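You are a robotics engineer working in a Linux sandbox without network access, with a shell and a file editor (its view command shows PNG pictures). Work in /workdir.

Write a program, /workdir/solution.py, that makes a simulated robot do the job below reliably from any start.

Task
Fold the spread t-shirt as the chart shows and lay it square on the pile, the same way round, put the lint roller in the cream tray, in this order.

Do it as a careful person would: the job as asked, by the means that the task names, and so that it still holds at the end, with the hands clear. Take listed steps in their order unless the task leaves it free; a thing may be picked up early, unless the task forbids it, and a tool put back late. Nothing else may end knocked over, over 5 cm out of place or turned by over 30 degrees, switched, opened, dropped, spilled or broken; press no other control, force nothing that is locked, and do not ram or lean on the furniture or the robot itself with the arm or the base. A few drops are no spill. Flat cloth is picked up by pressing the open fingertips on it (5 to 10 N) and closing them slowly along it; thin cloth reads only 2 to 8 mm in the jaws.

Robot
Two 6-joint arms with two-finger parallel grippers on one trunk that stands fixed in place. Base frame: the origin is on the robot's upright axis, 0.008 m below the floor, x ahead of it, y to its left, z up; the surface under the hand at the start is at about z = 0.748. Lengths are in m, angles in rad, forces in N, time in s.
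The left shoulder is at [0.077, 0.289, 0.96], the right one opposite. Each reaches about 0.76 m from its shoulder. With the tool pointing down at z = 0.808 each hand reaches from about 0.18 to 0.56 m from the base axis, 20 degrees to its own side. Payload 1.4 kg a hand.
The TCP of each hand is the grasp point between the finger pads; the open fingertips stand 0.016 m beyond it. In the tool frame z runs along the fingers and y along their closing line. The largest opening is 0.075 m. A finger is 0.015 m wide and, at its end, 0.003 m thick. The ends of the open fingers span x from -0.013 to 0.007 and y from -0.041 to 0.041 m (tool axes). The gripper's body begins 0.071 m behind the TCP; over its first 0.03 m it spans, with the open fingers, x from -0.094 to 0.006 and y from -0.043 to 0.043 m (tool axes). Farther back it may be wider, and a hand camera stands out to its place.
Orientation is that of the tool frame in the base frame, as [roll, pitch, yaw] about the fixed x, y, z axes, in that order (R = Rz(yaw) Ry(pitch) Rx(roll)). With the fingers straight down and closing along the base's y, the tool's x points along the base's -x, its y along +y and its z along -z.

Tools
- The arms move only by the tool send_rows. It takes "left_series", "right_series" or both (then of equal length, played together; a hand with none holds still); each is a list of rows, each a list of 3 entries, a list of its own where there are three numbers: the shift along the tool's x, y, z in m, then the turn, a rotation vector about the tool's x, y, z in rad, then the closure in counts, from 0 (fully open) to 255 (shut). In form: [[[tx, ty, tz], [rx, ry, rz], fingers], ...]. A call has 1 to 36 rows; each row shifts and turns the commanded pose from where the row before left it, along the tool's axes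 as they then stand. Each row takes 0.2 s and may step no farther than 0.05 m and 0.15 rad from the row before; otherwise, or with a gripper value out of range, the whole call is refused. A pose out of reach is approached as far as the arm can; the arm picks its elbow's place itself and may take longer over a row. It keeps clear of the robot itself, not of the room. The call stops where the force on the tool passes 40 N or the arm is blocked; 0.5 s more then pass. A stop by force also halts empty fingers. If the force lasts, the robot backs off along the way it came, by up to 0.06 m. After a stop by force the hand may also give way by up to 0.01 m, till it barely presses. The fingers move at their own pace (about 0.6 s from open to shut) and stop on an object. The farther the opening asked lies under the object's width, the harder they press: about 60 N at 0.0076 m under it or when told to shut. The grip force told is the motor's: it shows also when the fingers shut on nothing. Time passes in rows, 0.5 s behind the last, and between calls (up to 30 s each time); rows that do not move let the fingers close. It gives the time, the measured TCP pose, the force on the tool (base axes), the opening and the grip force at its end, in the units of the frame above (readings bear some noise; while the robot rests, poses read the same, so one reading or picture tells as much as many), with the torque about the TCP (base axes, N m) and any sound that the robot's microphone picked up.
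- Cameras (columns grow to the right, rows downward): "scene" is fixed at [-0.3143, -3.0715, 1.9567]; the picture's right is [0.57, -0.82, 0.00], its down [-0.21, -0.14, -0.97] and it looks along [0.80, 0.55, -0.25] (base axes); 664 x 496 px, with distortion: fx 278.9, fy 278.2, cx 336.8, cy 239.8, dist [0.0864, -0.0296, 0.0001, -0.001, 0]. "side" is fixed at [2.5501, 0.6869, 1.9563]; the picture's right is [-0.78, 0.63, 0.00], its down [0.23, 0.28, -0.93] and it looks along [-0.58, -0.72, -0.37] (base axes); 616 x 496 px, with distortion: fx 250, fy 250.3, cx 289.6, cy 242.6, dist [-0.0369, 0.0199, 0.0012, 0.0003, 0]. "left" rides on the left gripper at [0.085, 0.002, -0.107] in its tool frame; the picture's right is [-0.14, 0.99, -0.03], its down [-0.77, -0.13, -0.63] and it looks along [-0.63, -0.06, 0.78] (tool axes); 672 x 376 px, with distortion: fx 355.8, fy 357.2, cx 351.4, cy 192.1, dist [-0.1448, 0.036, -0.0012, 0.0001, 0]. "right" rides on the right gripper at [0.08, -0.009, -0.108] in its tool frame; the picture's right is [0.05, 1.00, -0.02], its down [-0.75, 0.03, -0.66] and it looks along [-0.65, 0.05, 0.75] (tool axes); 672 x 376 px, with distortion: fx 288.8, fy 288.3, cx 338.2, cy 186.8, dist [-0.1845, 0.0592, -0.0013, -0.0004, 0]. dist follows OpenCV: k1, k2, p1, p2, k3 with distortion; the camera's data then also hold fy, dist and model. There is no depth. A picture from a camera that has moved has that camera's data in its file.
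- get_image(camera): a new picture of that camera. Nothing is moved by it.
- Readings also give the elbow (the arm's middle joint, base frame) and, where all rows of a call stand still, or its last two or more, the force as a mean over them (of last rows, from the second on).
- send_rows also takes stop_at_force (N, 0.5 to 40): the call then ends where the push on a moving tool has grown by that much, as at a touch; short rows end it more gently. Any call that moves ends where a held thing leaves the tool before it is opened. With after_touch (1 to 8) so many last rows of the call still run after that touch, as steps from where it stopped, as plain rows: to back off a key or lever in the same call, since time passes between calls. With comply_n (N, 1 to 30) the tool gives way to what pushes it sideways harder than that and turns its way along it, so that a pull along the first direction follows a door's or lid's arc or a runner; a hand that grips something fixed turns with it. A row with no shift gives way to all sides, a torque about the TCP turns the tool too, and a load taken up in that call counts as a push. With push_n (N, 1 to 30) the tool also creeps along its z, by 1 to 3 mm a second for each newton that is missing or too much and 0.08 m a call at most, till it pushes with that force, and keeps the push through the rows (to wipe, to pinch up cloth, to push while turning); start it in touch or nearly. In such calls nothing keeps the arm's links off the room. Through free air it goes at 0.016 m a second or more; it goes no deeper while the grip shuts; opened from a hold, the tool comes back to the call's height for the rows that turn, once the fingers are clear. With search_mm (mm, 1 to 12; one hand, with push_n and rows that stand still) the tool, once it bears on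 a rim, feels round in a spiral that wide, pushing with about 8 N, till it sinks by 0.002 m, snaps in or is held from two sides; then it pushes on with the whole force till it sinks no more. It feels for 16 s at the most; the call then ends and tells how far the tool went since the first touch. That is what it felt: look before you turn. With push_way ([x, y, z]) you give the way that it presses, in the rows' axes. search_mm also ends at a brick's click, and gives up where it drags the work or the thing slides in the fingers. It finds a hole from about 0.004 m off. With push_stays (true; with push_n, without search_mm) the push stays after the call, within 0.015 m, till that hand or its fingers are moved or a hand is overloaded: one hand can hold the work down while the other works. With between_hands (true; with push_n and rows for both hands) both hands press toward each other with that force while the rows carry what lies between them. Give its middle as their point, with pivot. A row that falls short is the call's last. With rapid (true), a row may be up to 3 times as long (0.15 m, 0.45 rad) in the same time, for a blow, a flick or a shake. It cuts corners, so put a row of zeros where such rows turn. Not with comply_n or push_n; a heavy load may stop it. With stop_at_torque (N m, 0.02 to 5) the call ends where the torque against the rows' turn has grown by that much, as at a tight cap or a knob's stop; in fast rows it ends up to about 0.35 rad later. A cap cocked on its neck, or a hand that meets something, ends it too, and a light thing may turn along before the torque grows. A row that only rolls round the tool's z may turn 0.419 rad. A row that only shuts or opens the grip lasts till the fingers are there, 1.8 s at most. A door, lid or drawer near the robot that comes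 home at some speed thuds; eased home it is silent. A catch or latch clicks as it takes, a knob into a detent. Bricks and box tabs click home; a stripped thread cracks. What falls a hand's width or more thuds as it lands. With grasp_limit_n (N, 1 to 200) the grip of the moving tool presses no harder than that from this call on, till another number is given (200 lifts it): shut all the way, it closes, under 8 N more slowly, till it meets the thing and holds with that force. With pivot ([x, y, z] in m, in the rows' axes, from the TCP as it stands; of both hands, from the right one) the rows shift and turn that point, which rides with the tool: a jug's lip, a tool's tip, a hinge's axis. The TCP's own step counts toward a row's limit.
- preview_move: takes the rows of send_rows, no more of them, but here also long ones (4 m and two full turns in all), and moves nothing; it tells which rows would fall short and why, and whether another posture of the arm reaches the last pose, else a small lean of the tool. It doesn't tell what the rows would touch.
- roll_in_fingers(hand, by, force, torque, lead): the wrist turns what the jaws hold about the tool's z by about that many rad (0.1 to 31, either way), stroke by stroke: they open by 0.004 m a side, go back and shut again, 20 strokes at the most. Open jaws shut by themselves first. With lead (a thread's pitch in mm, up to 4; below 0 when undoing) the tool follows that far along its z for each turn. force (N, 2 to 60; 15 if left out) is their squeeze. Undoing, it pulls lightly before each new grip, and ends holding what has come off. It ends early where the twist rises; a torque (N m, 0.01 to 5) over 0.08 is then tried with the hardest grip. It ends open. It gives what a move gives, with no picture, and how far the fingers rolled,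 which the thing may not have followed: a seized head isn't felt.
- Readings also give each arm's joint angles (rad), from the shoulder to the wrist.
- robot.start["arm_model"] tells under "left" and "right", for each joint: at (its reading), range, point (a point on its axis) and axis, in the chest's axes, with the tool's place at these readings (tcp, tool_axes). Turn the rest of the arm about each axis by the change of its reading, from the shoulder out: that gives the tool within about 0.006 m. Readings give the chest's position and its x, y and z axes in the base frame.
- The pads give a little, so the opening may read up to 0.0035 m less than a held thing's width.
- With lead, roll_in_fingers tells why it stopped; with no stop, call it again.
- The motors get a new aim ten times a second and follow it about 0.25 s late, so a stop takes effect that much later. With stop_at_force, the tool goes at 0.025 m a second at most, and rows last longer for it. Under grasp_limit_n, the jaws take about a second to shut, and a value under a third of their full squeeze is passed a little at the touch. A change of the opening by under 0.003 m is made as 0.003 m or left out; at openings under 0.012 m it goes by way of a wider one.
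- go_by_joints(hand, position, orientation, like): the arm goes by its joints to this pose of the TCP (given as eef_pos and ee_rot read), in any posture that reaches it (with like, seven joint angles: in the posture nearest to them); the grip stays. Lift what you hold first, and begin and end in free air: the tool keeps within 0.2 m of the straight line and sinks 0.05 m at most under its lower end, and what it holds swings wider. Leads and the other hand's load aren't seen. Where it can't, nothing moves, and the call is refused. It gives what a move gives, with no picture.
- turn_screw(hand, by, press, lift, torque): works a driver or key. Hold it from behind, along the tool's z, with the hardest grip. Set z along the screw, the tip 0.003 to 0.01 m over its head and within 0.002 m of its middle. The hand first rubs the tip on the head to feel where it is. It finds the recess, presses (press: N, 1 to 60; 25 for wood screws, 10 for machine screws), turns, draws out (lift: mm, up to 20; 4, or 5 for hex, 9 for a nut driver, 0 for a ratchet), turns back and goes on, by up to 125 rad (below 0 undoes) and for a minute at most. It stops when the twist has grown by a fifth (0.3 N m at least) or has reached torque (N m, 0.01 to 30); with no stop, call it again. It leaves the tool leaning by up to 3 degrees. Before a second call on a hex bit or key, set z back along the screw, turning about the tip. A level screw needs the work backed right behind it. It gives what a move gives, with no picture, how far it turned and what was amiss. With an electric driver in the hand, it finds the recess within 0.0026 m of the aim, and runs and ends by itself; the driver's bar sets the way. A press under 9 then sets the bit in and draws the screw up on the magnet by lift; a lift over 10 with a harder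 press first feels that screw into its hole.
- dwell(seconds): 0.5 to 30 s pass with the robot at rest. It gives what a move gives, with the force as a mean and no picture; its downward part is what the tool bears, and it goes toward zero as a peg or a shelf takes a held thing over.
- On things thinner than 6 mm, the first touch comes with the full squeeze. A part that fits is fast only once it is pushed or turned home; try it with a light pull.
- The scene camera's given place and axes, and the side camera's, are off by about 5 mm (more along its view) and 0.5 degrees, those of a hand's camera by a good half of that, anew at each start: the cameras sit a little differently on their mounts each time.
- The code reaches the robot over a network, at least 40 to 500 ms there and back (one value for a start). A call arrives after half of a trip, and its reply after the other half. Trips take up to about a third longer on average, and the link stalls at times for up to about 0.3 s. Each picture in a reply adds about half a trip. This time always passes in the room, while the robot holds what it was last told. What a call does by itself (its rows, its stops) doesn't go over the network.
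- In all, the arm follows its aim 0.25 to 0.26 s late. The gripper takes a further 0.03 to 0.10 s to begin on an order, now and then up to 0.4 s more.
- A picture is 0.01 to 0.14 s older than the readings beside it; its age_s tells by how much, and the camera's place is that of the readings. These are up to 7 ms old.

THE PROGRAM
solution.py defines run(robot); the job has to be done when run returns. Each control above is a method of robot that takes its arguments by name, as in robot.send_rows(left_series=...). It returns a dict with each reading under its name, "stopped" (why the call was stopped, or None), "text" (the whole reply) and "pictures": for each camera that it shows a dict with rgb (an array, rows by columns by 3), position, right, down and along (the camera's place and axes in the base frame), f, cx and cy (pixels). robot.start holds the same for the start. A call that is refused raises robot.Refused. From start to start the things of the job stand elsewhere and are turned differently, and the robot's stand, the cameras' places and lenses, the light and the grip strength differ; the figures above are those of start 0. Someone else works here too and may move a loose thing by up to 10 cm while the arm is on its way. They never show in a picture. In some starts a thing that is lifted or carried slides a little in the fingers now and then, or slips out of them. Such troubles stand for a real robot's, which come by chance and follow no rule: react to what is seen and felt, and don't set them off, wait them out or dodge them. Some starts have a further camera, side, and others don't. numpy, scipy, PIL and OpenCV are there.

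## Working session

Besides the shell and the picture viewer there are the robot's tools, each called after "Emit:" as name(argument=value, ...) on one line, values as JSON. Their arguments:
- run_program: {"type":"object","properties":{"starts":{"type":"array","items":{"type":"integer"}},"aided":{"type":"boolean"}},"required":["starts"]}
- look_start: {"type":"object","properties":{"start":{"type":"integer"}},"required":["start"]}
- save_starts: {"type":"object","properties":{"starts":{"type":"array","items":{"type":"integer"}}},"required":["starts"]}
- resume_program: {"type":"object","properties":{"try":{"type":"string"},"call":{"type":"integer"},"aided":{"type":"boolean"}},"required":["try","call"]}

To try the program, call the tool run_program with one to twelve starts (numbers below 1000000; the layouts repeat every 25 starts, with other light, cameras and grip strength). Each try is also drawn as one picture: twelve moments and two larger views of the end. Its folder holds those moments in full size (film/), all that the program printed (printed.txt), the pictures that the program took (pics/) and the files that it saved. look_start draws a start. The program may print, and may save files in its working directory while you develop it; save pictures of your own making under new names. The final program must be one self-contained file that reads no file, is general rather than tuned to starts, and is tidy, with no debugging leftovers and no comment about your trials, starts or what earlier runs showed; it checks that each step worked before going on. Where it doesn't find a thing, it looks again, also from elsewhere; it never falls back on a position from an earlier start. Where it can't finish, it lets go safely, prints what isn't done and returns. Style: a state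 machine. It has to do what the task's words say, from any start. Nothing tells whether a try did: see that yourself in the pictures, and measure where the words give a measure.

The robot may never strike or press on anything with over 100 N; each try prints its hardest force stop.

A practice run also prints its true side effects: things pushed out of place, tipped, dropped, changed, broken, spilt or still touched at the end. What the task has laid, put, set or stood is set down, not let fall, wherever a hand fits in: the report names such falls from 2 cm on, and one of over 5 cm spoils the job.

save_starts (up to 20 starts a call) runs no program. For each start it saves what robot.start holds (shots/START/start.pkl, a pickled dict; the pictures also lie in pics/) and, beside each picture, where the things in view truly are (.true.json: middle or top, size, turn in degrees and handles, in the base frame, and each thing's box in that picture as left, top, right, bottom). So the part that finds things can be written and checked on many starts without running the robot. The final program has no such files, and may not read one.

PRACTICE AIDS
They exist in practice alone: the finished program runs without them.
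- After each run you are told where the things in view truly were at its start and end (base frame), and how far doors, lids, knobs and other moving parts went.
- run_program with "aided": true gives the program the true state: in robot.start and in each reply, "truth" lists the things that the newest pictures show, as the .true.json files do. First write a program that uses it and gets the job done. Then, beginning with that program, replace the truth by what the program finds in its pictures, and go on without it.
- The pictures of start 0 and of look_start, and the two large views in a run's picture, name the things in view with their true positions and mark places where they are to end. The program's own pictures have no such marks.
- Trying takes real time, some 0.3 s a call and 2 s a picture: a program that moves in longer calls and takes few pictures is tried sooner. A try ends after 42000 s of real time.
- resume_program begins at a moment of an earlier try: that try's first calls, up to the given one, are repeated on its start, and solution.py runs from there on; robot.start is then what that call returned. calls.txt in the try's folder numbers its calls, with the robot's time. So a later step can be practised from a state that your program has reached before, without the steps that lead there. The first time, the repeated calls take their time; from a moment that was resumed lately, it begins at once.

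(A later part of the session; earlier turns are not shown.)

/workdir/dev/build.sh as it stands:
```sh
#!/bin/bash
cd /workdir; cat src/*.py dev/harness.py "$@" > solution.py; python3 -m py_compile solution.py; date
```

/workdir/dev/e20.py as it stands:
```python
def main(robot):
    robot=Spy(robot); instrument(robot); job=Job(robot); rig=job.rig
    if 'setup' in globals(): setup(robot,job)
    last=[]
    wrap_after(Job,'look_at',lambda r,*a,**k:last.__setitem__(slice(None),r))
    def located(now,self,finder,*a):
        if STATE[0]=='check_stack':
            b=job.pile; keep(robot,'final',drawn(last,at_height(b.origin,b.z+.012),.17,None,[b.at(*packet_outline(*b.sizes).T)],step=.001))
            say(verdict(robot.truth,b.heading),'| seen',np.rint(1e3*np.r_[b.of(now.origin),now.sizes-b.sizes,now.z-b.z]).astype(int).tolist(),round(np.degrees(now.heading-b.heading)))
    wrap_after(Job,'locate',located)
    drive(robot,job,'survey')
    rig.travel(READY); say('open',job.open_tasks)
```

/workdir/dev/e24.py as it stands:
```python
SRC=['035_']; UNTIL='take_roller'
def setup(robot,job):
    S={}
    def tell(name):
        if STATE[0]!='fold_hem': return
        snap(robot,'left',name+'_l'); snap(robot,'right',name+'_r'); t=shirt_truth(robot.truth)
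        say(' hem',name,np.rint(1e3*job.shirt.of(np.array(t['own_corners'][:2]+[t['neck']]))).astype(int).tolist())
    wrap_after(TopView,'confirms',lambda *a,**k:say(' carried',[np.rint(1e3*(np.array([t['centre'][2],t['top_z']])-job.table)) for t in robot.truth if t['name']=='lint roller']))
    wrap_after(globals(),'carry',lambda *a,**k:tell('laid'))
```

```bash
cd /workdir && dev/build.sh dev/e24.py dev/e20.py && grep -c "turn_back" solution.py && ls -d runs/0[34]* | tail -2
```

```text
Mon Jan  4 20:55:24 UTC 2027
3
runs/038_start105
runs/039_start130
```

Emit:
run_program(starts=[180,150,158,159,157,168,167,169,172,174], aided=true)

```text
start 180: the simulator could not run this start; take another

start 150: the simulator could not run this start; take another

start 158: the program ran to its end; ended at 420 s after 297 calls; force stops 0; side effects: tee roller is still touched; picture: runs/040_start158/film.png
truly, at the start (base frame, m): teal t-shirt middle [0.492, 0.148, 0.743], its own corners (two of the hem, then the upper outer ends) [[0.245, 0.291, 0.743], [0.278, -0.04, 0.743], [0.63, -0.092, 0.744], [0.581, 0.41, 0.744]], the middle of its top edge [0.694, 0.168, 0.743], 100% lying open; lint roller middle [0.353, -0.529, 0.762], turned -93.0 degrees; tee tray top [0.529, -0.357, 0.745], turned -91.0 degrees; folded teal t-shirt middle [0.341, -0.313, 0.791]; folded teal t-shirt middle [0.336, -0.312, 0.77]; folded teal t-shirt middle [0.342, -0.318, 0.751]; cream tray middle [0.529, -0.357, 0.757], turned -91.0 degrees
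truly, at the end (base frame, m): teal t-shirt middle [0.319, -0.307, 0.798], its own corners (two of the hem, then the upper outer ends) [[0.398, -0.206, 0.794], [0.4, -0.353, 0.802], [0.368, -0.265, 0.804], [0.336, -0.312, 0.793]], the middle of its top edge [0.44, -0.337, 0.801], 32% lying open; lint roller middle [0.529, -0.37, 0.818], turned 0.0 degrees; tee tray top [0.529, -0.357, 0.745], turned -91.0 degrees; cream tray middle [0.529, -0.357, 0.757], turned -91.0 degrees; folded teal t-shirt middle [0.338, -0.312, 0.783]; folded teal t-shirt middle [0.342, -0.318, 0.749]; folding chart middle [0.738, -0.314, 0.874], turned -86.0 degrees; folded teal t-shirt middle [0.334, -0.312, 0.766]
The shirt lies on the pile, within 22 mm of its edges.

start 159: the simulator could not run this start; take another

start 157: the simulator could not run this start; take another

start 168: the simulator could not run this start; take another

start 167: the program ran to its end; ended at 361 s after 262 calls; force stops 0; side effects: tee roller is still touched; picture: runs/040_start167/film.png
truly, at the start (base frame, m): teal t-shirt middle [0.567, 0.195, 0.743], its own corners (two of the hem, then the upper outer ends) [[0.312, 0.322, 0.743], [0.365, -0.007, 0.743], [0.721, -0.036, 0.744], [0.64, 0.462, 0.744]], the middle of its top edge [0.767, 0.227, 0.743], 100% lying open; lint roller middle [0.461, -0.47, 0.76], turned -80.0 degrees; tee tray top [0.643, -0.339, 0.745], turned -84.0 degrees; folded teal t-shirt middle [0.438, -0.182, 0.791]; folded teal t-shirt middle [0.432, -0.182, 0.77]; folded teal t-shirt middle [0.439, -0.187, 0.751]; small pepper jelly jar middle [0.441, -0.772, 0.772], turned -95.0 degrees
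truly, at the end (base frame, m): teal t-shirt middle [0.422, -0.184, 0.804], its own corners (two of the hem, then the upper outer ends) [[0.512, -0.108, 0.805], [0.523, -0.217, 0.809], [0.464, -0.124, 0.81], [0.435, -0.243, 0.801]], the middle of its top edge [0.54, -0.166, 0.802], 28% lying open; lint roller middle [0.637, -0.337, 0.813], turned 5.0 degrees; tee tray top [0.643, -0.339, 0.745], turned -84.0 degrees; cream tray middle [0.643, -0.339, 0.756], turned -84.0 degrees; folding chart middle [0.818, -0.357, 0.874], turned -81.0 degrees; folded teal t-shirt middle [0.437, -0.182, 0.785]; folded teal t-shirt middle [0.439, -0.187, 0.75]; folded teal t-shirt middle [0.432, -0.181, 0.768]; small fig jam jar middle [0.534, -0.764, 0.772], turned -73.0 degrees; small pepper jelly jar middle [0.441, -0.772, 0.772], turned -95.0 degrees
The shirt lies on the pile, within 8 mm of its edges.

start 169: the simulator could not run this start; take another

start 172: the program ran to its end; ended at 353 s after 262 calls; force stops 0; side effects: tee roller is still touched; picture: runs/040_start172/film.png
truly, at the start (base frame, m): teal t-shirt middle [0.541, 0.242, 0.752], its own corners (two of the hem, then the upper outer ends) [[0.268, 0.324, 0.752], [0.376, 0.009, 0.752], [0.731, 0.041, 0.753], [0.567, 0.517, 0.753]], the middle of its top edge [0.733, 0.308, 0.751], 100% lying open; lint roller middle [0.406, -0.419, 0.769], turned -109.0 degrees; tee tray top [0.596, -0.268, 0.754], turned -83.0 degrees; folded teal t-shirt middle [0.402, -0.195, 0.8]; folded teal t-shirt middle [0.396, -0.196, 0.779]; folded teal t-shirt middle [0.403, -0.2, 0.76]; cream tray middle [0.596, -0.268, 0.765], turned -83.0 degrees
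truly, at the end (base frame, m): teal t-shirt middle [0.38, -0.204, 0.815], its own corners (two of the hem, then the upper outer ends) [[0.447, -0.121, 0.813], [0.473, -0.246, 0.808], [0.447, -0.165, 0.815], [0.419, -0.222, 0.809]], the middle of its top edge [0.496, -0.181, 0.812], 28% lying open; lint roller middle [0.585, -0.257, 0.822], turned 5.0 degrees; tee tray top [0.596, -0.268, 0.754], turned -83.0 degrees; cream tray middle [0.596, -0.268, 0.765], turned -83.0 degrees; folding chart middle [0.766, -0.219, 0.882], turned -87.0 degrees; folded teal t-shirt middle [0.401, -0.195, 0.796]; folded teal t-shirt middle [0.403, -0.2, 0.759]; folded teal t-shirt middle [0.395, -0.196, 0.778]; small fig jam jar middle [0.452, -0.715, 0.778], turned -49.0 degrees
The shirt lies on the pile, within 14 mm of its edges.

start 174: the program ran to its end; ended at 344 s after 265 calls; force stops 0; side effects: tee roller is still touched; picture: runs/040_start174/film.png
truly, at the start (base frame, m): teal t-shirt middle [0.468, 0.172, 0.733], its own corners (two of the hem, then the upper outer ends) [[0.227, 0.323, 0.733], [0.247, -0.009, 0.733], [0.598, -0.073, 0.734], [0.567, 0.431, 0.734]], the middle of its top edge [0.67, 0.184, 0.732], 100% lying open; lint roller middle [0.343, -0.492, 0.751], turned -79.0 degrees; tee tray top [0.561, -0.39, 0.735], turned -99.0 degrees; folded teal t-shirt middle [0.371, -0.254, 0.78]; folded teal t-shirt middle [0.365, -0.255, 0.76]; folded teal t-shirt middle [0.373, -0.259, 0.741]; cream tray middle [0.561, -0.39, 0.746], turned -99.0 degrees
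truly, at the end (base frame, m): teal t-shirt middle [0.35, -0.257, 0.796], its own corners (two of the hem, then the upper outer ends) [[0.428, -0.177, 0.791], [0.439, -0.281, 0.788], [0.399, -0.197, 0.805], [0.386, -0.292, 0.794]], the middle of its top edge [0.467, -0.229, 0.792], 28% lying open; lint roller middle [0.558, -0.404, 0.807], turned -9.0 degrees; tee tray top [0.561, -0.39, 0.735], turned -99.0 degrees; cream tray middle [0.561, -0.39, 0.746], turned -99.0 degrees; folding chart middle [0.747, -0.311, 0.863], turned -85.0 degrees; folded teal t-shirt middle [0.37, -0.254, 0.777]; folded teal t-shirt middle [0.373, -0.259, 0.74]; folded teal t-shirt middle [0.365, -0.255, 0.758]; small fig jam jar middle [0.434, -0.792, 0.762], turned -32.0 degrees; small pepper jelly jar middle [0.319, -0.811, 0.762], turned -92.0 degrees
The shirt lies on the pile, within 12 mm of its edges.
```

```bash
cd /workdir; ls runs | tail -20; for d in runs/040_*; do echo == $d; ls $d | head -50; grep -n -A12 'EXC' $d/log.txt | head -30; done
```

```text
035_start100
035_start105
035_start125
035_start130
035_start133
035_start155
036_start130
037_start130
038_start105
039_start130
040_start150
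040_start157
040_start158
040_start159
040_start167
040_start168
040_start169
040_start172
040_start174
040_start180
== runs/040_start150
at036_draw_in.pkl
at053_turn_face_down.pkl
at070_inspect.pkl
at110_fold_far_side.pkl
at123_inspect.pkl
at131_fold_far_side.pkl
at144_inspect.pkl
at152_fold_hem.pkl
at152_slant.pkl
at162_inspect.pkl
at170_fold_hem.pkl
at192_inspect.pkl
at200_swing_round.pkl
at210_take_packet.pkl
at239_stack.pkl
log.txt
pics
printed.txt
s036_survey-pack.png
s036_survey-shir.png
s056_turn_face_down-shir.png
s078_inspect-half.png
s078_inspect-shir.png
s110_inspect-half.png
s131_inspect-half.png
s131_inspect-stri.png
s152_inspect-stri.png
s170_inspect-stri.png
s182_laid_l.png
s183_laid_r.png
s184_fold_hem-<lam.png
s187_laid_l.png
s188_laid_r.png
s200_inspect-pack.png
s221_take_packet-pack.png
s232_take_packet-pack.png
solution.py
survey.pkl
touch.pkl
v056_turn_face_down.pkl
v078_inspect.pkl
v131_inspect.pkl
v152_inspect.pkl
v170_inspect.pkl
v200_inspect.pkl
v221_take_packet.pkl
v232_take_packet.pkl
== runs/040_start157
at036_draw_in.pkl
at053_turn_face_down.pkl
at070_inspect.pkl
at078_fold_far_side.pkl
at091_inspect.pkl
at099_fold_hem.pkl
at099_slant.pkl
at109_inspect.pkl
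at117_fold_hem.pkl
at139_inspect.pkl
at147_swing_round.pkl
at157_take_packet.pkl
at186_stack.pkl
log.txt
pics
printed.txt
s036_survey-pack.png
s036_survey-shir.png
s056_turn_face_down-shir.png
s078_inspect-half.png
s099_inspect-stri.png
s117_inspect-stri.png
s129_laid_l.png
s130_laid_r.png
s131_fold_hem-<lam.png
s134_laid_l.png
s135_laid_r.png
s147_inspect-pack.png
s168_take_packet-pack.png
s179_take_packet-pack.png
solution.py
survey.pkl
touch.pkl
v056_turn_face_down.pkl
v078_inspect.pkl
v099_inspect.pkl
v117_inspect.pkl
v147_inspect.pkl
v168_take_packet.pkl
v179_take_packet.pkl
== runs/040_start158
at036_draw_in.pkl
at053_turn_face_down.pkl
at070_inspect.pkl
at078_fold_far_side.pkl
at091_inspect.pkl
at099_fold_hem.pkl
at099_slant.pkl
at109_inspect.pkl
at117_fold_hem.pkl
at137_inspect.pkl
at145_swing_round.pkl
at155_take_packet.pkl
at184_stack.pkl
at194_pat_smooth.pkl
at220_check_stack.pkl
at234_take_roller.pkl
at263_lay_roller.pkl
at265_take_roller.pkl
at294_lay_roller.pkl
calls.txt
film
film.png
log.txt
pics
printed.txt
s036_survey-pack.png
s036_survey-shir.png
s056_turn_face_down-shir.png
s078_inspect-half.png
s099_inspect-stri.png
s117_inspect-stri.png
s127_laid_l.png
s128_laid_r.png
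s129_fold_hem-<lam.png
s132_laid_l.png
s133_laid_r.png
s145_inspect-pack.png
s166_take_packet-pack.png
s177_take_packet-pack.png
s234_check_stack-pack.png
s234_final.png
s234_take_roller-tray.png
s243_take_roller-hand.png
s243_take_roller-tray.png
s252_take_roller-hand.png
s255_take_roller-hand.png
s258_take_roller-hand.png
s274_take_roller-tray.png
s283_take_roller-hand.png
s286_take_roller-hand.png
64:EXC [('main', 1629), ('drive', 1599), ('lay_roller', 1439), ('g', 1571), ('<lambda>', 1617)] KeyError('top_z')
== runs/040_start159
at036_draw_in.pkl
at053_turn_face_down.pkl
at070_inspect.pkl
at078_fold_far_side.pkl
at091_inspect.pkl
at099_fold_hem.pkl
at099_slant.pkl
at109_inspect.pkl
at117_fold_hem.pkl
at147_inspect.pkl
at155_swing_round.pkl
at165_take_packet.pkl
at187_swing_round.pkl
at197_take_packet.pkl
at226_stack.pkl
log.txt
pics
printed.txt
s036_survey-pack.png
s036_survey-shir.png
s056_turn_face_down-shir.png
s078_inspect-half.png
s099_inspect-stri.png
s117_inspect-stri.png
s137_laid_l.png
s138_laid_r.png
s139_fold_hem-<lam.png
s142_laid_l.png
s143_laid_r.png
s155_inspect-pack.png
s176_take_packet-pack.png
s187_take_packet-pack.png
s208_take_packet-pack.png
s219_take_packet-pack.png
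solution.py
survey.pkl
touch.pkl
v056_turn_face_down.pkl
v078_inspect.pkl
v099_inspect.pkl
v117_inspect.pkl
v155_inspect.pkl
v176_take_packet.pkl
v187_take_packet.pkl
v208_take_packet.pkl
v219_take_packet.pkl
== runs/040_start167
at036_draw_in.pkl
at053_turn_face_down.pkl
at070_inspect.pkl
at078_fold_far_side.pkl
at091_inspect.pkl
at099_fold_hem.pkl
at099_slant.pkl
at109_inspect.pkl
at117_fold_hem.pkl
at137_inspect.pkl
at145_swing_round.pkl
at155_take_packet.pkl
at184_stack.pkl
at193_pat_smooth.pkl
at219_check_stack.pkl
at233_take_roller.pkl
at259_lay_roller.pkl
calls.txt
film
film.png
log.txt
pics
printed.txt
s036_survey-pack.png
s036_survey-shir.png
s056_turn_face_down-shir.png
s078_inspect-half.png
s099_inspect-stri.png
s117_inspect-stri.png
s127_laid_l.png
s128_laid_r.png
s129_fold_hem-<lam.png
s132_laid_l.png
s133_laid_r.png
s145_inspect-pack.png
s166_take_packet-pack.png
s177_take_packet-pack.png
s233_check_stack-pack.png
s233_final.png
s233_take_roller-tray.png
s242_take_roller-hand.png
s242_take_roller-tray.png
s251_take_roller-hand.png
s254_take_roller-hand.png
solution.py
survey.pkl
touch.pkl
v056_turn_face_down.pkl
v078_inspect.pkl
v099_inspect.pkl
52:EXC [('main', 1629), ('drive', 1599), ('lay_roller', 1439), ('g', 1571), ('<lambda>', 1617)] KeyError('top_z')
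== runs/040_start168
at036_draw_in.pkl
at053_turn_face_down.pkl
at070_inspect.pkl
at078_fold_far_side.pkl
at091_inspect.pkl
at099_fold_hem.pkl
at099_slant.pkl
at109_inspect.pkl
at117_fold_hem.pkl
at137_inspect.pkl
at145_swing_round.pkl
at155_take_packet.pkl
at184_stack.pkl
log.txt
pics
printed.txt
s036_survey-pack.png
s036_survey-shir.png
s056_turn_face_down-shir.png
s078_inspect-half.png
s099_inspect-stri.png
s117_inspect-stri.png
s127_laid_l.png
s128_laid_r.png
s129_fold_hem-<lam.png
s132_laid_l.png
s133_laid_r.png
s145_inspect-pack.png
s166_take_packet-pack.png
s177_take_packet-pack.png
solution.py
survey.pkl
touch.pkl
v056_turn_face_down.pkl
v078_inspect.pkl
v099_inspect.pkl
v117_inspect.pkl
v145_inspect.pkl
v166_take_packet.pkl
v177_take_packet.pkl
== runs/040_start169
at036_draw_in.pkl
at053_turn_face_down.pkl
at070_inspect.pkl
at078_fold_far_side.pkl
at091_inspect.pkl
at099_fold_hem.pkl
at099_slant.pkl
at109_inspect.pkl
at117_fold_hem.pkl
at144_inspect.pkl
at152_swing_round.pkl
at162_take_packet.pkl
at191_stack.pkl
log.txt
pics
printed.txt
s036_survey-pack.png
s036_survey-shir.png
s056_turn_face_down-shir.png
s078_inspect-half.png
s099_inspect-stri.png
s117_inspect-stri.png
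s134_laid_l.png
s135_laid_r.png
s136_fold_hem-<lam.png
s139_laid_l.png
s140_laid_r.png
s152_inspect-pack.png
s173_take_packet-pack.png
s184_take_packet-pack.png
solution.py
survey.pkl
touch.pkl
v056_turn_face_down.pkl
v078_inspect.pkl
v099_inspect.pkl
v117_inspect.pkl
v152_inspect.pkl
v173_take_packet.pkl
v184_take_packet.pkl
== runs/040_start172
at036_draw_in.pkl
at053_turn_face_down.pkl
at070_inspect.pkl
at078_fold_far_side.pkl
at091_inspect.pkl
at099_fold_hem.pkl
at099_slant.pkl
at109_inspect.pkl
at117_fold_hem.pkl
at137_inspect.pkl
at145_swing_round.pkl
at155_take_packet.pkl
at184_stack.pkl
at193_pat_smooth.pkl
at219_check_stack.pkl
at233_take_roller.pkl
at259_lay_roller.pkl
calls.txt
film
film.png
log.txt
pics
printed.txt
s036_survey-pack.png
s036_survey-shir.png
s056_turn_face_down-shir.png
s078_inspect-half.png
s099_inspect-stri.png
s117_inspect-stri.png
s127_laid_l.png
s128_laid_r.png
s129_fold_hem-<lam.png
s132_laid_l.png
s133_laid_r.png
s145_inspect-pack.png
s166_take_packet-pack.png
s177_take_packet-pack.png
s233_check_stack-pack.png
s233_final.png
s233_take_roller-tray.png
s242_take_roller-hand.png
s242_take_roller-tray.png
s251_take_roller-hand.png
s254_take_roller-hand.png
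solution.py
survey.pkl
touch.pkl
v056_turn_face_down.pkl
v078_inspect.pkl
v099_inspect.pkl
52:EXC [('main', 1629), ('drive', 1599), ('lay_roller', 1439), ('g', 1571), ('<lambda>', 1617)] KeyError('top_z')
== runs/040_start174
at036_draw_in.pkl
at053_turn_face_down.pkl
at070_inspect.pkl
at078_fold_far_side.pkl
at091_inspect.pkl
at099_fold_hem.pkl
at099_slant.pkl
at109_inspect.pkl
at117_fold_hem.pkl
at137_inspect.pkl
at145_swing_round.pkl
at155_take_packet.pkl
at184_stack.pkl
at193_pat_smooth.pkl
at219_check_stack.pkl
at233_take_roller.pkl
at262_lay_roller.pkl
calls.txt
film
film.png
log.txt
pics
printed.txt
s036_survey-pack.png
s036_survey-shir.png
s056_turn_face_down-shir.png
s078_inspect-half.png
s099_inspect-stri.png
s117_inspect-stri.png
s127_laid_l.png
s128_laid_r.png
s129_fold_hem-<lam.png
s132_laid_l.png
s133_laid_r.png
s145_inspect-pack.png
s166_take_packet-pack.png
s177_take_packet-pack.png
s233_check_stack-pack.png
s233_final.png
s233_take_roller-tray.png
s242_take_roller-hand.png
s242_take_roller-tray.png
s251_take_roller-hand.png
s254_take_roller-hand.png
s257_take_roller-hand.png
solution.py
survey.pkl
touch.pkl
v056_turn_face_down.pkl
v078_inspect.pkl
53:EXC [('main', 1629), ('drive', 1599), ('lay_roller', 1439), ('g', 1571), ('<lambda>', 1617)] KeyError('top_z')
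== runs/040_start180
at036_draw_in.pkl
at053_turn_face_down.pkl
at070_inspect.pkl
at078_fold_far_side.pkl
at091_inspect.pkl
at099_fold_hem.pkl
at099_slant.pkl
at109_inspect.pkl
at117_fold_hem.pkl
at137_inspect.pkl
at145_swing_round.pkl
at155_take_packet.pkl
at177_swing_round.pkl
at187_take_packet.pkl
at216_stack.pkl
at225_pat_smooth.pkl
log.txt
pics
printed.txt
s036_survey-pack.png
s036_survey-shir.png
s056_turn_face_down-shir.png
s078_inspect-half.png
s099_inspect-stri.png
s117_inspect-stri.png
s127_laid_l.png
s128_laid_r.png
s129_fold_hem-<lam.png
s132_laid_l.png
s133_laid_r.png
s145_inspect-pack.png
s166_take_packet-pack.png
s177_take_packet-pack.png
s198_take_packet-pack.png
s209_take_packet-pack.png
solution.py
survey.pkl
touch.pkl
v056_turn_face_down.pkl
v078_inspect.pkl
v099_inspect.pkl
v117_inspect.pkl
v145_inspect.pkl
v166_take_packet.pkl
v177_take_packet.pkl
v198_take_packet.pkl
v209_take_packet.pkl
```

```bash
cd /workdir; wc -l src/*.py; cat src/g_job.py
```

```text
  147 src/a_base.py
  144 src/b_arm.py
  208 src/c_view.py
  280 src/d_top.py
  204 src/e_rig.py
  123 src/f_grip.py
  385 src/g_job.py
 1491 total

# ---------------------------------------------------------------- the job

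# Fingertip place, heading and lean (degrees) of the left hand; the right one mirrors them.
LOOK_ROUND = [{hand: viewpoint(*pose, side) for hand, side in SIDE.items()} for pose in [
    ((0.25, 0.22, 1.00), 0, (0, 0)), ((0.20, 0.20, 0.94), 20, (-15, 0)),
    ((0.30, 0.16, 0.94), 50, (10, -18)), ((0.42, 0.20, 0.97), 0, (2, 0)),
    ((0.46, 0.17, 0.89), -15, (25, -10)), ((0.44, 0.38, 0.92), -85, (15, 10)),
    ((0.30, 0.44, 0.98), -50, (0, 0)), ((0.24, 0.30, 0.98), -35, (15, 15))]]
STRETCHED = {"left": viewpoint((0.62, 0.34, 0.89), 90, (30, 0)), "right": viewpoint((0.56, 0.04, 0.89), 75, (28, 15))}

# The side folds' distance from the shirt's middle. It is less at the hem, so that the hem stays hidden.
AT_HEM, AT_COLLAR = 0.095, 0.102
BEND = 0.004        # the cloth that a side fold takes up
HEM_SHORT = 0.025   # how far short of the collar's tips the hem is laid
HEM_GRIP, SHOULDER_GRIP = np.array([(0.018, -AT_HEM - BEND), (0.402, -AT_COLLAR - BEND)])
HANDLE_GRIP = -0.036
SLANT = np.radians(53)  # the shirt's heading at which both hands reach its hem
HEM_DEPTH = 0.032   # how far from its edge the hem is held
# The hem's way from where it lay, and on to the collar: distance along the shirt, height, and the hands' lean.
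HEM_LIFT = [(0.0, 0.01, 0.0), (-0.01, 0.06, 0.0), (-0.05, 0.13, 0.0), (-0.1, 0.19, 0.0), (0.01, 0.175, 0.0)]
HEM_LAY = [(-0.125, 0.16, -0.1), (-0.055, 0.12, -0.2), (-0.008, 0.07, -0.4), (0.0, 0.028, -0.4)]

# The shirt's shape after each fold, and the state that goes on from there.
SHAPES = [(shirt_outline, [1.0], "draw_in"),
          (half_folded_outline, (AT_HEM, AT_COLLAR), "fold_far_side"),
          (strip_outline, (2 * AT_HEM, 2 * AT_COLLAR, NECK[0]), "fold_hem"),
          (packet_outline, PACKET, "swing_round")]


class Job:
    """The states of the job. Each does one step and names the next state."""

    def __init__(self, robot):
        self.rig = Rig(robot)
        self.visits = Counter()
        self.open_tasks = ["fold the t-shirt and lay it square on the pile", "put the lint roller in the tray"]
        self.folds = 0
        self.table = self.near = self.overview = self.top = self.sizes = None
        self.shirt = self.pile = self.roller = self.tray = None

    def on_table(self, xy, height=0.0):
        return at_height(xy, self.table + height)

    def standing(self, xy, heading, gap):
        """The pose with both open fingertips on the table."""
        return Pose(self.on_table(xy), heading, gap=gap, level=1.0)

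    def folded_end(self):
        """The middle between the places at which the packet is held, facing away from its collar."""
        return self.shirt.moved(0.045 - self.sizes[0] / 2, turn=-np.pi)

    def look_round(self, stages=LOOK_ROUND):
        self.overview = [view for stage in stages for view in self.rig.look(stage)]
        return self.overview

    def look_at(self, *stages, height=0.0):
        """Pictures of places on the table; a stage gives a place and a heading for one hand or both."""
        views = []
        for stage in stages:
            views += self.rig.look({hand: looking_at(self.rig, hand, self.on_table(xy, height), heading)
                                    for hand, (xy, heading) in stage.items()})
        return views

    def look_along_shirt(self):
        collar, hem = self.shirt.at(0.35, -0.04), self.shirt.at(0.04, -0.04)
        return self.look_at(*[{"left": (collar, heading), "right": (hem, heading)}
                              for heading in (0.0, QUARTER)[::(-1) ** (self.folds + 1)]])

    def locate(self, finder, last, headings, height):
        """Look closely where a thing was last seen. If it isn't there, look all round for it first."""
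        def closely(near):
            near = near or finder(self.overview, self.table, (0.46, -0.34), 0.36)
            views = self.look_at(*[{"right": (near.origin, heading)} for heading in headings], height=height)
            thing = finder(views, self.table, near.origin, 0.24)
            if thing.share < 0.42:
                raise NotFound("the outline of what was looked for isn't clear")
            return thing

        try:
            return closely(last)
        except NotFound:
            self.look_round()
            return closely(None)

    def loose_cloth(self, views, centre):
        """The top view of the cloth on the table, without the pile."""
        top = TopView(views, self.on_table(centre, 0.003), 0.42)
        top.mask &= ~top.within(self.pile.at(*packet_outline(*self.pile.sizes).T), 0.06)
        return top

    def recognise(self, views, centre, heading, spread, uncovered=0.002):
        """Find the shirt in the most folded shape that covers all but a small area; give the state for that shape."""
        self.top = top = self.loose_cloth(views, centre)
        for folds in range(self.folds, -1, -1):
            shape, sizes, state = SHAPES[folds]
            frame, sizes, share = top.find(shape, sizes, heading, spread if folds else np.pi)
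            if share > 0.55 and top.surplus(frame.at(*shape(*sizes).T), 0.025) < uncovered:
                self.folds, self.shirt, self.sizes = folds, Frame(frame.origin, wrap(frame.heading)), sizes
                return state
        raise NotFound("the shirt doesn't lie in any shape of the chart")

    # ------------------------------------------------------------ the t-shirt

    def survey(self):
        """Look round with both hands, and learn from the pictures where the hands and the table truly are."""
        rig = self.rig
        views = self.look_round([*LOOK_ROUND[:4], STRETCHED, *LOOK_ROUND[4:]])
        points = calibrate(rig.arms, views)
        flat = points[(np.abs(points - (0.5, 0.2, 0.75)) < (0.25, 0.25, 0.1)).all(1)]
        flat = flat[np.abs(flat[:, 2] - np.median(flat[:, 2])) < 0.008]
        self.table = rig.table = level(rig.arms, views, points, flat)[1] - 0.004
        rig.take_goals()
        self.pile = find_pile(views, self.table, (0.4, -0.3), 0.32)
        state = self.recognise(views, (0.52, 0.22), 0.0, np.pi)
        corners = np.r_[self.shirt.at(*shirt_outline().T), self.pile.at(*packet_outline(*self.pile.sizes).T)]
        self.near = np.clip(corners[:, 0].min() - 0.035, 0.265, 0.32)
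        return state

    def inspect(self):
        """See how far the shirt has come to be folded, and go on from there."""
        try:
            return self.recognise(self.look_along_shirt(), self.shirt.at(0.22), self.shirt.heading, 0.24)
        except (NotFound, Unreachable):
            return self.recognise(self.look_round(), (0.48, 0.22), self.shirt.heading, 0.8, 0.008)

    def draw_in(self):
        """Pinch the hem on one side's fold line, and slide the shirt till that side's shoulder is within reach."""
        rig, shirt = self.rig, self.shirt
        rig.travel({"left": READY["left"]})
        pinch(rig, "right", self.standing(shirt.at(*HEM_GRIP), shirt.heading, 0.04))
        steadying = set_down(rig, {"left": self.standing(shirt.at(0.25, 0.1), shirt.heading, 0.05)})["left"]
        poses = {"left": steadying.but(press=4.0), "right": rig.goal["right"].above(self.table + 0.008)}
        rig.move({"left": [poses["left"].but(press=0.0), poses["left"]], "right": poses["right"]}, speed=0.06)
        self.shirt = Frame((self.near + 0.01, 0.08), np.radians(30)).moved(*-HEM_GRIP)
        slide(rig, HANDS, shirt, self.shirt)
        let_go(rig, ["left"], 0.05)
        return "turn_face_down"

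    def turn_face_down(self):
        """Lift the shirt along that fold line and lay it face down, that side and its sleeve folded in."""
        rig = self.rig
        views = self.look_at({"left": (self.shirt.at(0.39, -0.05), self.shirt.heading)})
        top = TopView(views, self.on_table(self.shirt.at(0.3), 0.003), 0.32)
        shirt, _, share = top.fit(shirt_outline, [1.0], self.shirt, lambda ahead, left: ahead > 0.24)
        if share < 0.7 or norm(shirt.of(rig.tip("right")) - HEM_GRIP) > 0.04 or rig.arms["right"].opening < THINNEST:
            raise NotFound("the shirt hasn't followed the hands")
        edge = top.edge_near(shirt.at(*SHOULDER_GRIP + (0.017, 0)), shirt.ahead, 0.012)
        pinch(rig, "left", self.standing(edge - 0.017 * shirt.ahead, shirt.heading, 0.04))

        held = {hand: pose.above(self.table + 0.012) for hand, pose in rig.goal.items()}
        span = rig.tip("left")[:2] - rig.tip("right")[:2]
        first, last = heading_of(span), QUARTER + heading_of(SHOULDER_GRIP - HEM_GRIP)

        def line(corner, heading):
            tips = {"right": corner, "left": corner + at_height(way(heading), 0) * norm(span)}
            return {hand: Pose(tips[hand], heading) for hand in HANDS}

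        def out(distance, height):
            return self.on_table((min(self.near + distance, 0.59), 0.035), height)

        start, slant = held["right"].tip, 1.35
        stages = [held] + [line(start + (out(0.18, 0.375) - start) * (*[ease(1.3 * s - 0.3)] * 2, min(1, 1.4 * s)),
                                first + (slant - first) * ease(1.15 * s - 0.1)) for s in np.linspace(0.1, 1, 10)]
        stages += [line(out(distance, 0.375), slant) for distance in (0.25, 0.32)]
        laying = [(0.3, 0.265), (0.19, 0.155), (0.09, 0.06), (0.05, 0.025), (0.01, 0.015)]
        carry(rig, by_hand(stages), by_hand([line(out(*place), last) for place in laying]), speed=0.145)
        let_go(rig, HANDS, 0.04)
        self.folds, self.shirt = 1, Frame(out(0.0, 0.0), QUARTER).moved(-HEM_GRIP[0], -AT_HEM)
        return "inspect"

    def fold_far_side(self):
        """Fold the other side and its sleeve in, by the hem's corner and the cuff."""
        rig, top, shirt, (at_hem, at_collar) = self.rig, self.top, self.shirt, self.sizes
        cuff = [shirt.at(*corner * (1, -1)) for corner in (SLEEVE_TIP, CUFF_END)]
        inward = {"left": left_of(unit(cuff[0] - cuff[1])), "right": shirt.left}
        hem = top.edge_near(shirt.at(0.0, 0.025 - HEM_CORNER[1]), -shirt.ahead)
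        edges = {"left": cuff[0] + 0.02 * unit(cuff[1] - cuff[0]),
                 "right": hem + 0.018 * shirt.ahead - 0.025 * shirt.left}
        spots = {hand: top.edge_near(edges[hand], -inward[hand]) + 0.03 * inward[hand] for hand in HANDS}
        hands = [hand for hand in HANDS if top.read(top.mask | ~top.seen, [spots[hand]])[0] > 0.5] or HANDS
        held = take_edge(rig, {hand: self.standing(spots[hand], heading_of(-left_of(inward[hand])), 0.048)
                               for hand in hands}, inward, 0.001)
        crease = (shirt.at(0.0, (at_hem - 3 * AT_HEM) / 2 - BEND), shirt.at(NECK[0], (at_collar - 3 * AT_COLLAR) / 2))
        ends = {hand: Pose(self.on_table(reflected(spots[hand], *crease), 0.02), QUARTER + turn, 0.8 * way(turn))
                for hand, turn in (("left", 0.3), ("right", 0.0))}
        carry(rig, {hand: turning_over(held[hand], ends[hand], 0.38 * norm(ends[hand].tip - held[hand].tip))
                    for hand in hands}, speed=0.12)
        let_go(rig, hands, 0.025)
        self.folds = 2
        return "inspect"

    def slant(self):
        """Slide the shirt round till both hands can take its hem."""
        rig, lying = self.rig, self.shirt
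        self.shirt = Frame((self.near + 0.095, 0.065), SLANT)
        bear_down(rig, set_down(rig, {hand: self.standing(lying.at(ahead), lying.heading - turn, 0.06).but(0.002 * UP)
                                      for hand, ahead, turn in (("left", 0.32, QUARTER), ("right", 0.07, 0.0))}), 4.0)
        slide(rig, HANDS, lying, self.shirt)
        let_go(rig, HANDS, 0.06)
        return "inspect"

    def fold_hem(self):
        """Lift the hem by both corners, which draws the collar within both arms' reach, and lay it up to that."""
        rig, strip, (width, _, length) = self.rig, self.shirt, self.sizes
        if abs(strip.heading - SLANT) > 0.2 or strip.origin[0] < self.near + 0.075:
            return "slant"
        hem = Frame(self.top.edge_near(strip.origin, -strip.ahead, 0.012), strip.heading).moved(HEM_DEPTH)
        take_edge(rig, abreast(hem, width, self.table, gap=0.052), dict.fromkeys(HANDS, strip.ahead), 0.002)

        def follow(frame, path):
            stages = [abreast(frame.moved(gone), width, self.table + height, lean) for gone, height, lean in path]
            carry(rig, by_hand(stages), speed=0.12, turn_back=False)

        follow(hem, HEM_LIFT)
        lying = strip.moved(-0.165)
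        top = TopView([rig.picture("left")], self.on_table(lying.at(length), 0.003), 0.2)
        seen, _, share = top.fit(lambda: strip_outline(*self.sizes), [], lying, lambda ahead, left: ahead > length - 0.03)
        if share > 0.5:
            lying = lying.moved(lying.of(seen.at(length))[0] - length)
        self.folds, self.shirt = 3, lying.moved(0.08)
        follow(lying.moved(length - HEM_SHORT - HEM_DEPTH), HEM_LAY)
        rig.move({hand: [pose.but(gap=0.02), pose.but(at_height(0.025 * strip.ahead, 0.0), gap=0.02)]
                  for hand, pose in rig.goal.items()}, speed=0.06, tolerance=0.03)
        let_go(rig, HANDS, 0.02)
        return "inspect"

    def swing_round(self):
        """Slide the packet round under the left hand till both hands can take it."""
        rig, lying = self.rig, self.shirt
        self.shirt = Frame((self.near + 0.12, 0.11), np.radians(195))
        heading = (lying.heading - self.shirt.heading) / 2 - 0.35
        bear_down(rig, set_down(rig, {"left": self.standing(lying.origin, heading, 0.07).but(0.004 * UP)}), 4.0)
        slide(rig, ["left"], lying, self.shirt)
        let_go(rig, ["left"], 0.07)
        return "take_packet"

    def take_packet(self):
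        """Take the packet by both corners of its folded end."""
        rig, middle = self.rig, self.shirt.origin
        rig.travel(READY)
        self.pile = self.locate(find_pile, self.pile, (1.2, 0.0, -1.2), 0.06)
        rig.travel({"right": READY["right"]})
        views = self.look_at(*[{"left": (middle + (dx, 0), heading)}
                               for dx, heading in ((0.04, 1.2), (-0.02, -0.2), (0.04, -QUARTER))])
        top = TopView(views, self.on_table(middle, 0.012), 0.2, folded, 0.8)
        packet, sizes, share = top.find(packet_outline, PACKET, self.shirt.heading, 0.64)
        if share < 0.55 or abs(sizes[0] - PACKET[0]) > 0.05:
            return "inspect"
        astray = norm(packet.origin - middle) > 0.05 or abs(packet.heading - self.shirt.heading) > 0.35
        self.shirt, self.sizes = packet, sizes
        if astray:
            return "swing_round"
        take_edge(rig, abreast(self.folded_end(), sizes[1], self.table, gap=0.072), dict.fromkeys(HANDS, packet.ahead),
                  0.005, 0.0035)
        return "stack"

    def stack(self):
        """Lift the packet, and lay it on the pile with its other face up."""
        rig, pile, end, (length, width) = self.rig, self.pile, self.folded_end(), self.sizes
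        over = pile.moved(0.123, -0.003)
        lifting = [abreast(end.moved(-back), width, self.table + height) for back, height in
                   [(0.0, 0.02), (0.015, 0.09), (0.06, 0.17), (0.08, 0.28)]]
        lifting += [abreast(end.moved(-0.08).toward(over, share), width, pile.z + 0.225) for share in (0.33, 0.67, 1.0)]
        laying = [abreast(over.moved(-back), width, pile.z + height, lean) for back, height, lean in
                  [(0.0, 0.19, 0.0), (0.05, 0.14, 0.2), (0.125, 0.085, 0.5), (0.175, 0.05, 0.7),
                   (0.103 + length / 2, 0.022, 0.8)]]
        carry(rig, by_hand(lifting), by_hand(laying), speed=0.11)
        let_go(rig, HANDS, 0.025)
        return "pat_smooth"

    def pat_smooth(self):
        """Pat the shirt down on the pile."""
        rig, pile = self.rig, self.pile
        rig.travel(READY)
        for spot in [(0.055, 0.04), (0.055, -0.04), (-0.005, -0.04), (-0.005, 0.04), (-0.07, 0.04), (-0.07, -0.04)]:
            pose = Pose(at_height(pile.at(*spot), pile.z + 0.005), pile.heading, gap=0.04)
            rig.travel({"right": pose.but(0.05 * UP)})
            rig.move({"right": [pose, pose.but(press=3.0), pose, pose.but(0.05 * UP)]}, speed=0.06, tolerance=0.02)
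        return "check_stack"

    def check_stack(self):
        """See that the shirt has left the table, and that it lies square on the pile."""
        views = self.look_at({"left": (self.shirt.origin, 0.0)})
        if self.loose_cloth(views, self.shirt.origin).mask.sum() * TopView.STEP ** 2 > 0.02:
            return "inspect"
        self.rig.travel(READY)
        before, now = self.pile, self.locate(find_pile, self.pile, (-1.2, 0.0, 1.2), 0.08)
        off = np.abs(before.of(now.at(*packet_outline(*now.sizes).T)) - packet_outline(*before.sizes)).max()
        print(f"The shirt lies on the pile, within {1000 * off:.0f} mm of its edges.")
        if off < 0.025:
            self.open_tasks.pop(0)
        return "take_roller"

    # ------------------------------------------------------------ the lint roller

    def take_roller(self):
        """Take the lint roller by its handle."""
        rig = self.rig
        self.tray = self.locate(find_tray, self.tray, (1.2, 0.0, -1.2), 0.05)
        self.roller = self.locate(find_roller, self.roller, (-1.2, 0.0, 1.0), 0.02)
        for _ in range(4):
            roller = self.roller
            outward = heading_of(roller.origin - rig.arms["right"].foot)
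            heading = outward + wrap(2 * (roller.heading - outward)) / 2
            pose = self.standing(roller.at(HANDLE_GRIP), heading, 0.042)
            pose = pose.but((roller.z - 0.013 - self.table) * UP, lean=0.3 * way(heading))
            self.roller = find_handle(rig.look({"right": pose.but(0.09 * UP)}), at_height(roller.origin, roller.z), 0.2)
            shift, turn = self.roller.at(HANDLE_GRIP) - pose.tip[:2], wrap(self.roller.heading - roller.heading)
            if norm(shift) < 0.012 and abs(turn) < 0.15:
                break
        else:
            raise NotFound("the lint roller doesn't stay in its place")
        pose = pose.but(rig.lag("right"))
        rig.move({"right": pose.but(0.025 * UP)}, speed=0.1)
        rig.move({"right": pose}, speed=0.03)
        grip(rig, ["right"], 0.009, 0.028, 30.0)
        return "lay_roller"

    def lay_roller(self):
        """Carry the lint roller low round the pile, and set it down along the tray."""
        rig, roller, tray, pile = self.rig, self.roller, self.tray, self.pile
        held = rig.goal["right"].but(tip=self.on_table(roller.at(HANDLE_GRIP), 0.005), level=0.0)
        outward = heading_of(tray.origin - rig.arms["right"].foot)
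        handy = outward + 0.56 * np.sign(left_of(way(outward)) @ (pile.origin - tray.origin))
        goal = Frame(tray.origin, roller.heading + handy + wrap(2 * (tray.heading - handy)) / 2 - held.heading)
        frames = [roller, *[beside(pile, roller.toward(goal, share)) for share in np.linspace(0.1, 0.9, 9)], goal]
        route = [held.riding(roller, frame).but(0.055 * UP) for frame in frames]
        rig.move({"right": route}, speed=0.12, rest=2, tolerance=0.01)
        if rig.arms["right"].opening < 0.009:
            raise Slip("the lint roller has left the fingers")
        rim = RimView([rig.picture("right")], at_height(tray.origin, tray.z), 0.16, ridge)
        if self.visits["lay_roller"] < 3 and rim.confirms(tray.at(*tray_outline(*tray.sizes).T)) < 0.5 * tray.share:
            rig.move({"right": route[::-1]}, speed=0.12, tolerance=0.01)
            raise NotFound("the tray has been moved")
        rig.move({"right": route[-1].but(rig.lag("right") - 0.049 * UP)}, speed=0.05, tolerance=0.01)
        let_go(rig, ["right"], 0.034)
        self.roller = goal
        return "check_roller"

    def check_roller(self):
        """See that both ends of the lint roller lie within the tray's rim."""
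        self.tray = self.locate(find_tray, self.tray, (1.2, 0.0, -1.2), 0.05)
        self.roller = self.locate(find_roller, self.roller, (-1.2, 0.0, 1.2), 0.05)
        if (np.abs(self.tray.of(self.roller.at(np.array([-0.085, 0.09])))) > np.divide(TRAY, 2) - 0.004).any():
            return "take_roller"
        print("The lint roller lies in the tray.")
        self.open_tasks.pop()
        return None

    def put_down(self):
        """Lower whatever the hands still hold onto what lies under it, and let go."""
        rig, pile = self.rig, self.pile
        poses = {hand: rig.goal[hand] for hand, arm in rig.arms.items() if arm.gap == 0 and arm.opening > 0.0005}
        for hand, pose in poses.items():
            ground = pile.z + 0.01 if (np.abs(pile.of(pose.tip)) < pile.sizes / 2 + 0.02).all() else self.table
            poses[hand] = pose.but(tip=at_height(pose.tip, ground + 0.012), press=0.0)
        if poses:
            with suppress(Trouble):
                rig.move(poses, speed=0.06, tolerance=0.03)
            let_go(rig, poses, 0.04)


# Each state, and the state that follows when it fails.
FALLBACK = {"survey": "survey", "inspect": "inspect", "draw_in": "inspect", "turn_face_down": "inspect",
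            "fold_far_side": "inspect", "slant": "inspect", "fold_hem": "inspect", "swing_round": "inspect", "take_packet": "take_packet",
            "stack": "take_packet", "pat_smooth": "check_stack", "check_stack": "check_stack",
            "take_roller": "take_roller", "lay_roller": "take_roller", "check_roller": "check_roller"}


def run(robot):
    job, state = Job(robot), "survey"
    while state and job.visits[state] < (12 if state == "inspect" else 5):
        job.visits[state] += 1
        try:
            state = getattr(job, state)()
        except (Trouble, robot.Refused) as problem:
            print(f"{state}: {problem}")
            with suppress(Trouble, robot.Refused):
                job.put_down()
            state = FALLBACK[state]
    with suppress(Trouble, robot.Refused):
        job.rig.travel(READY)
    for task in job.open_tasks:
        print("Not done:", task)
```

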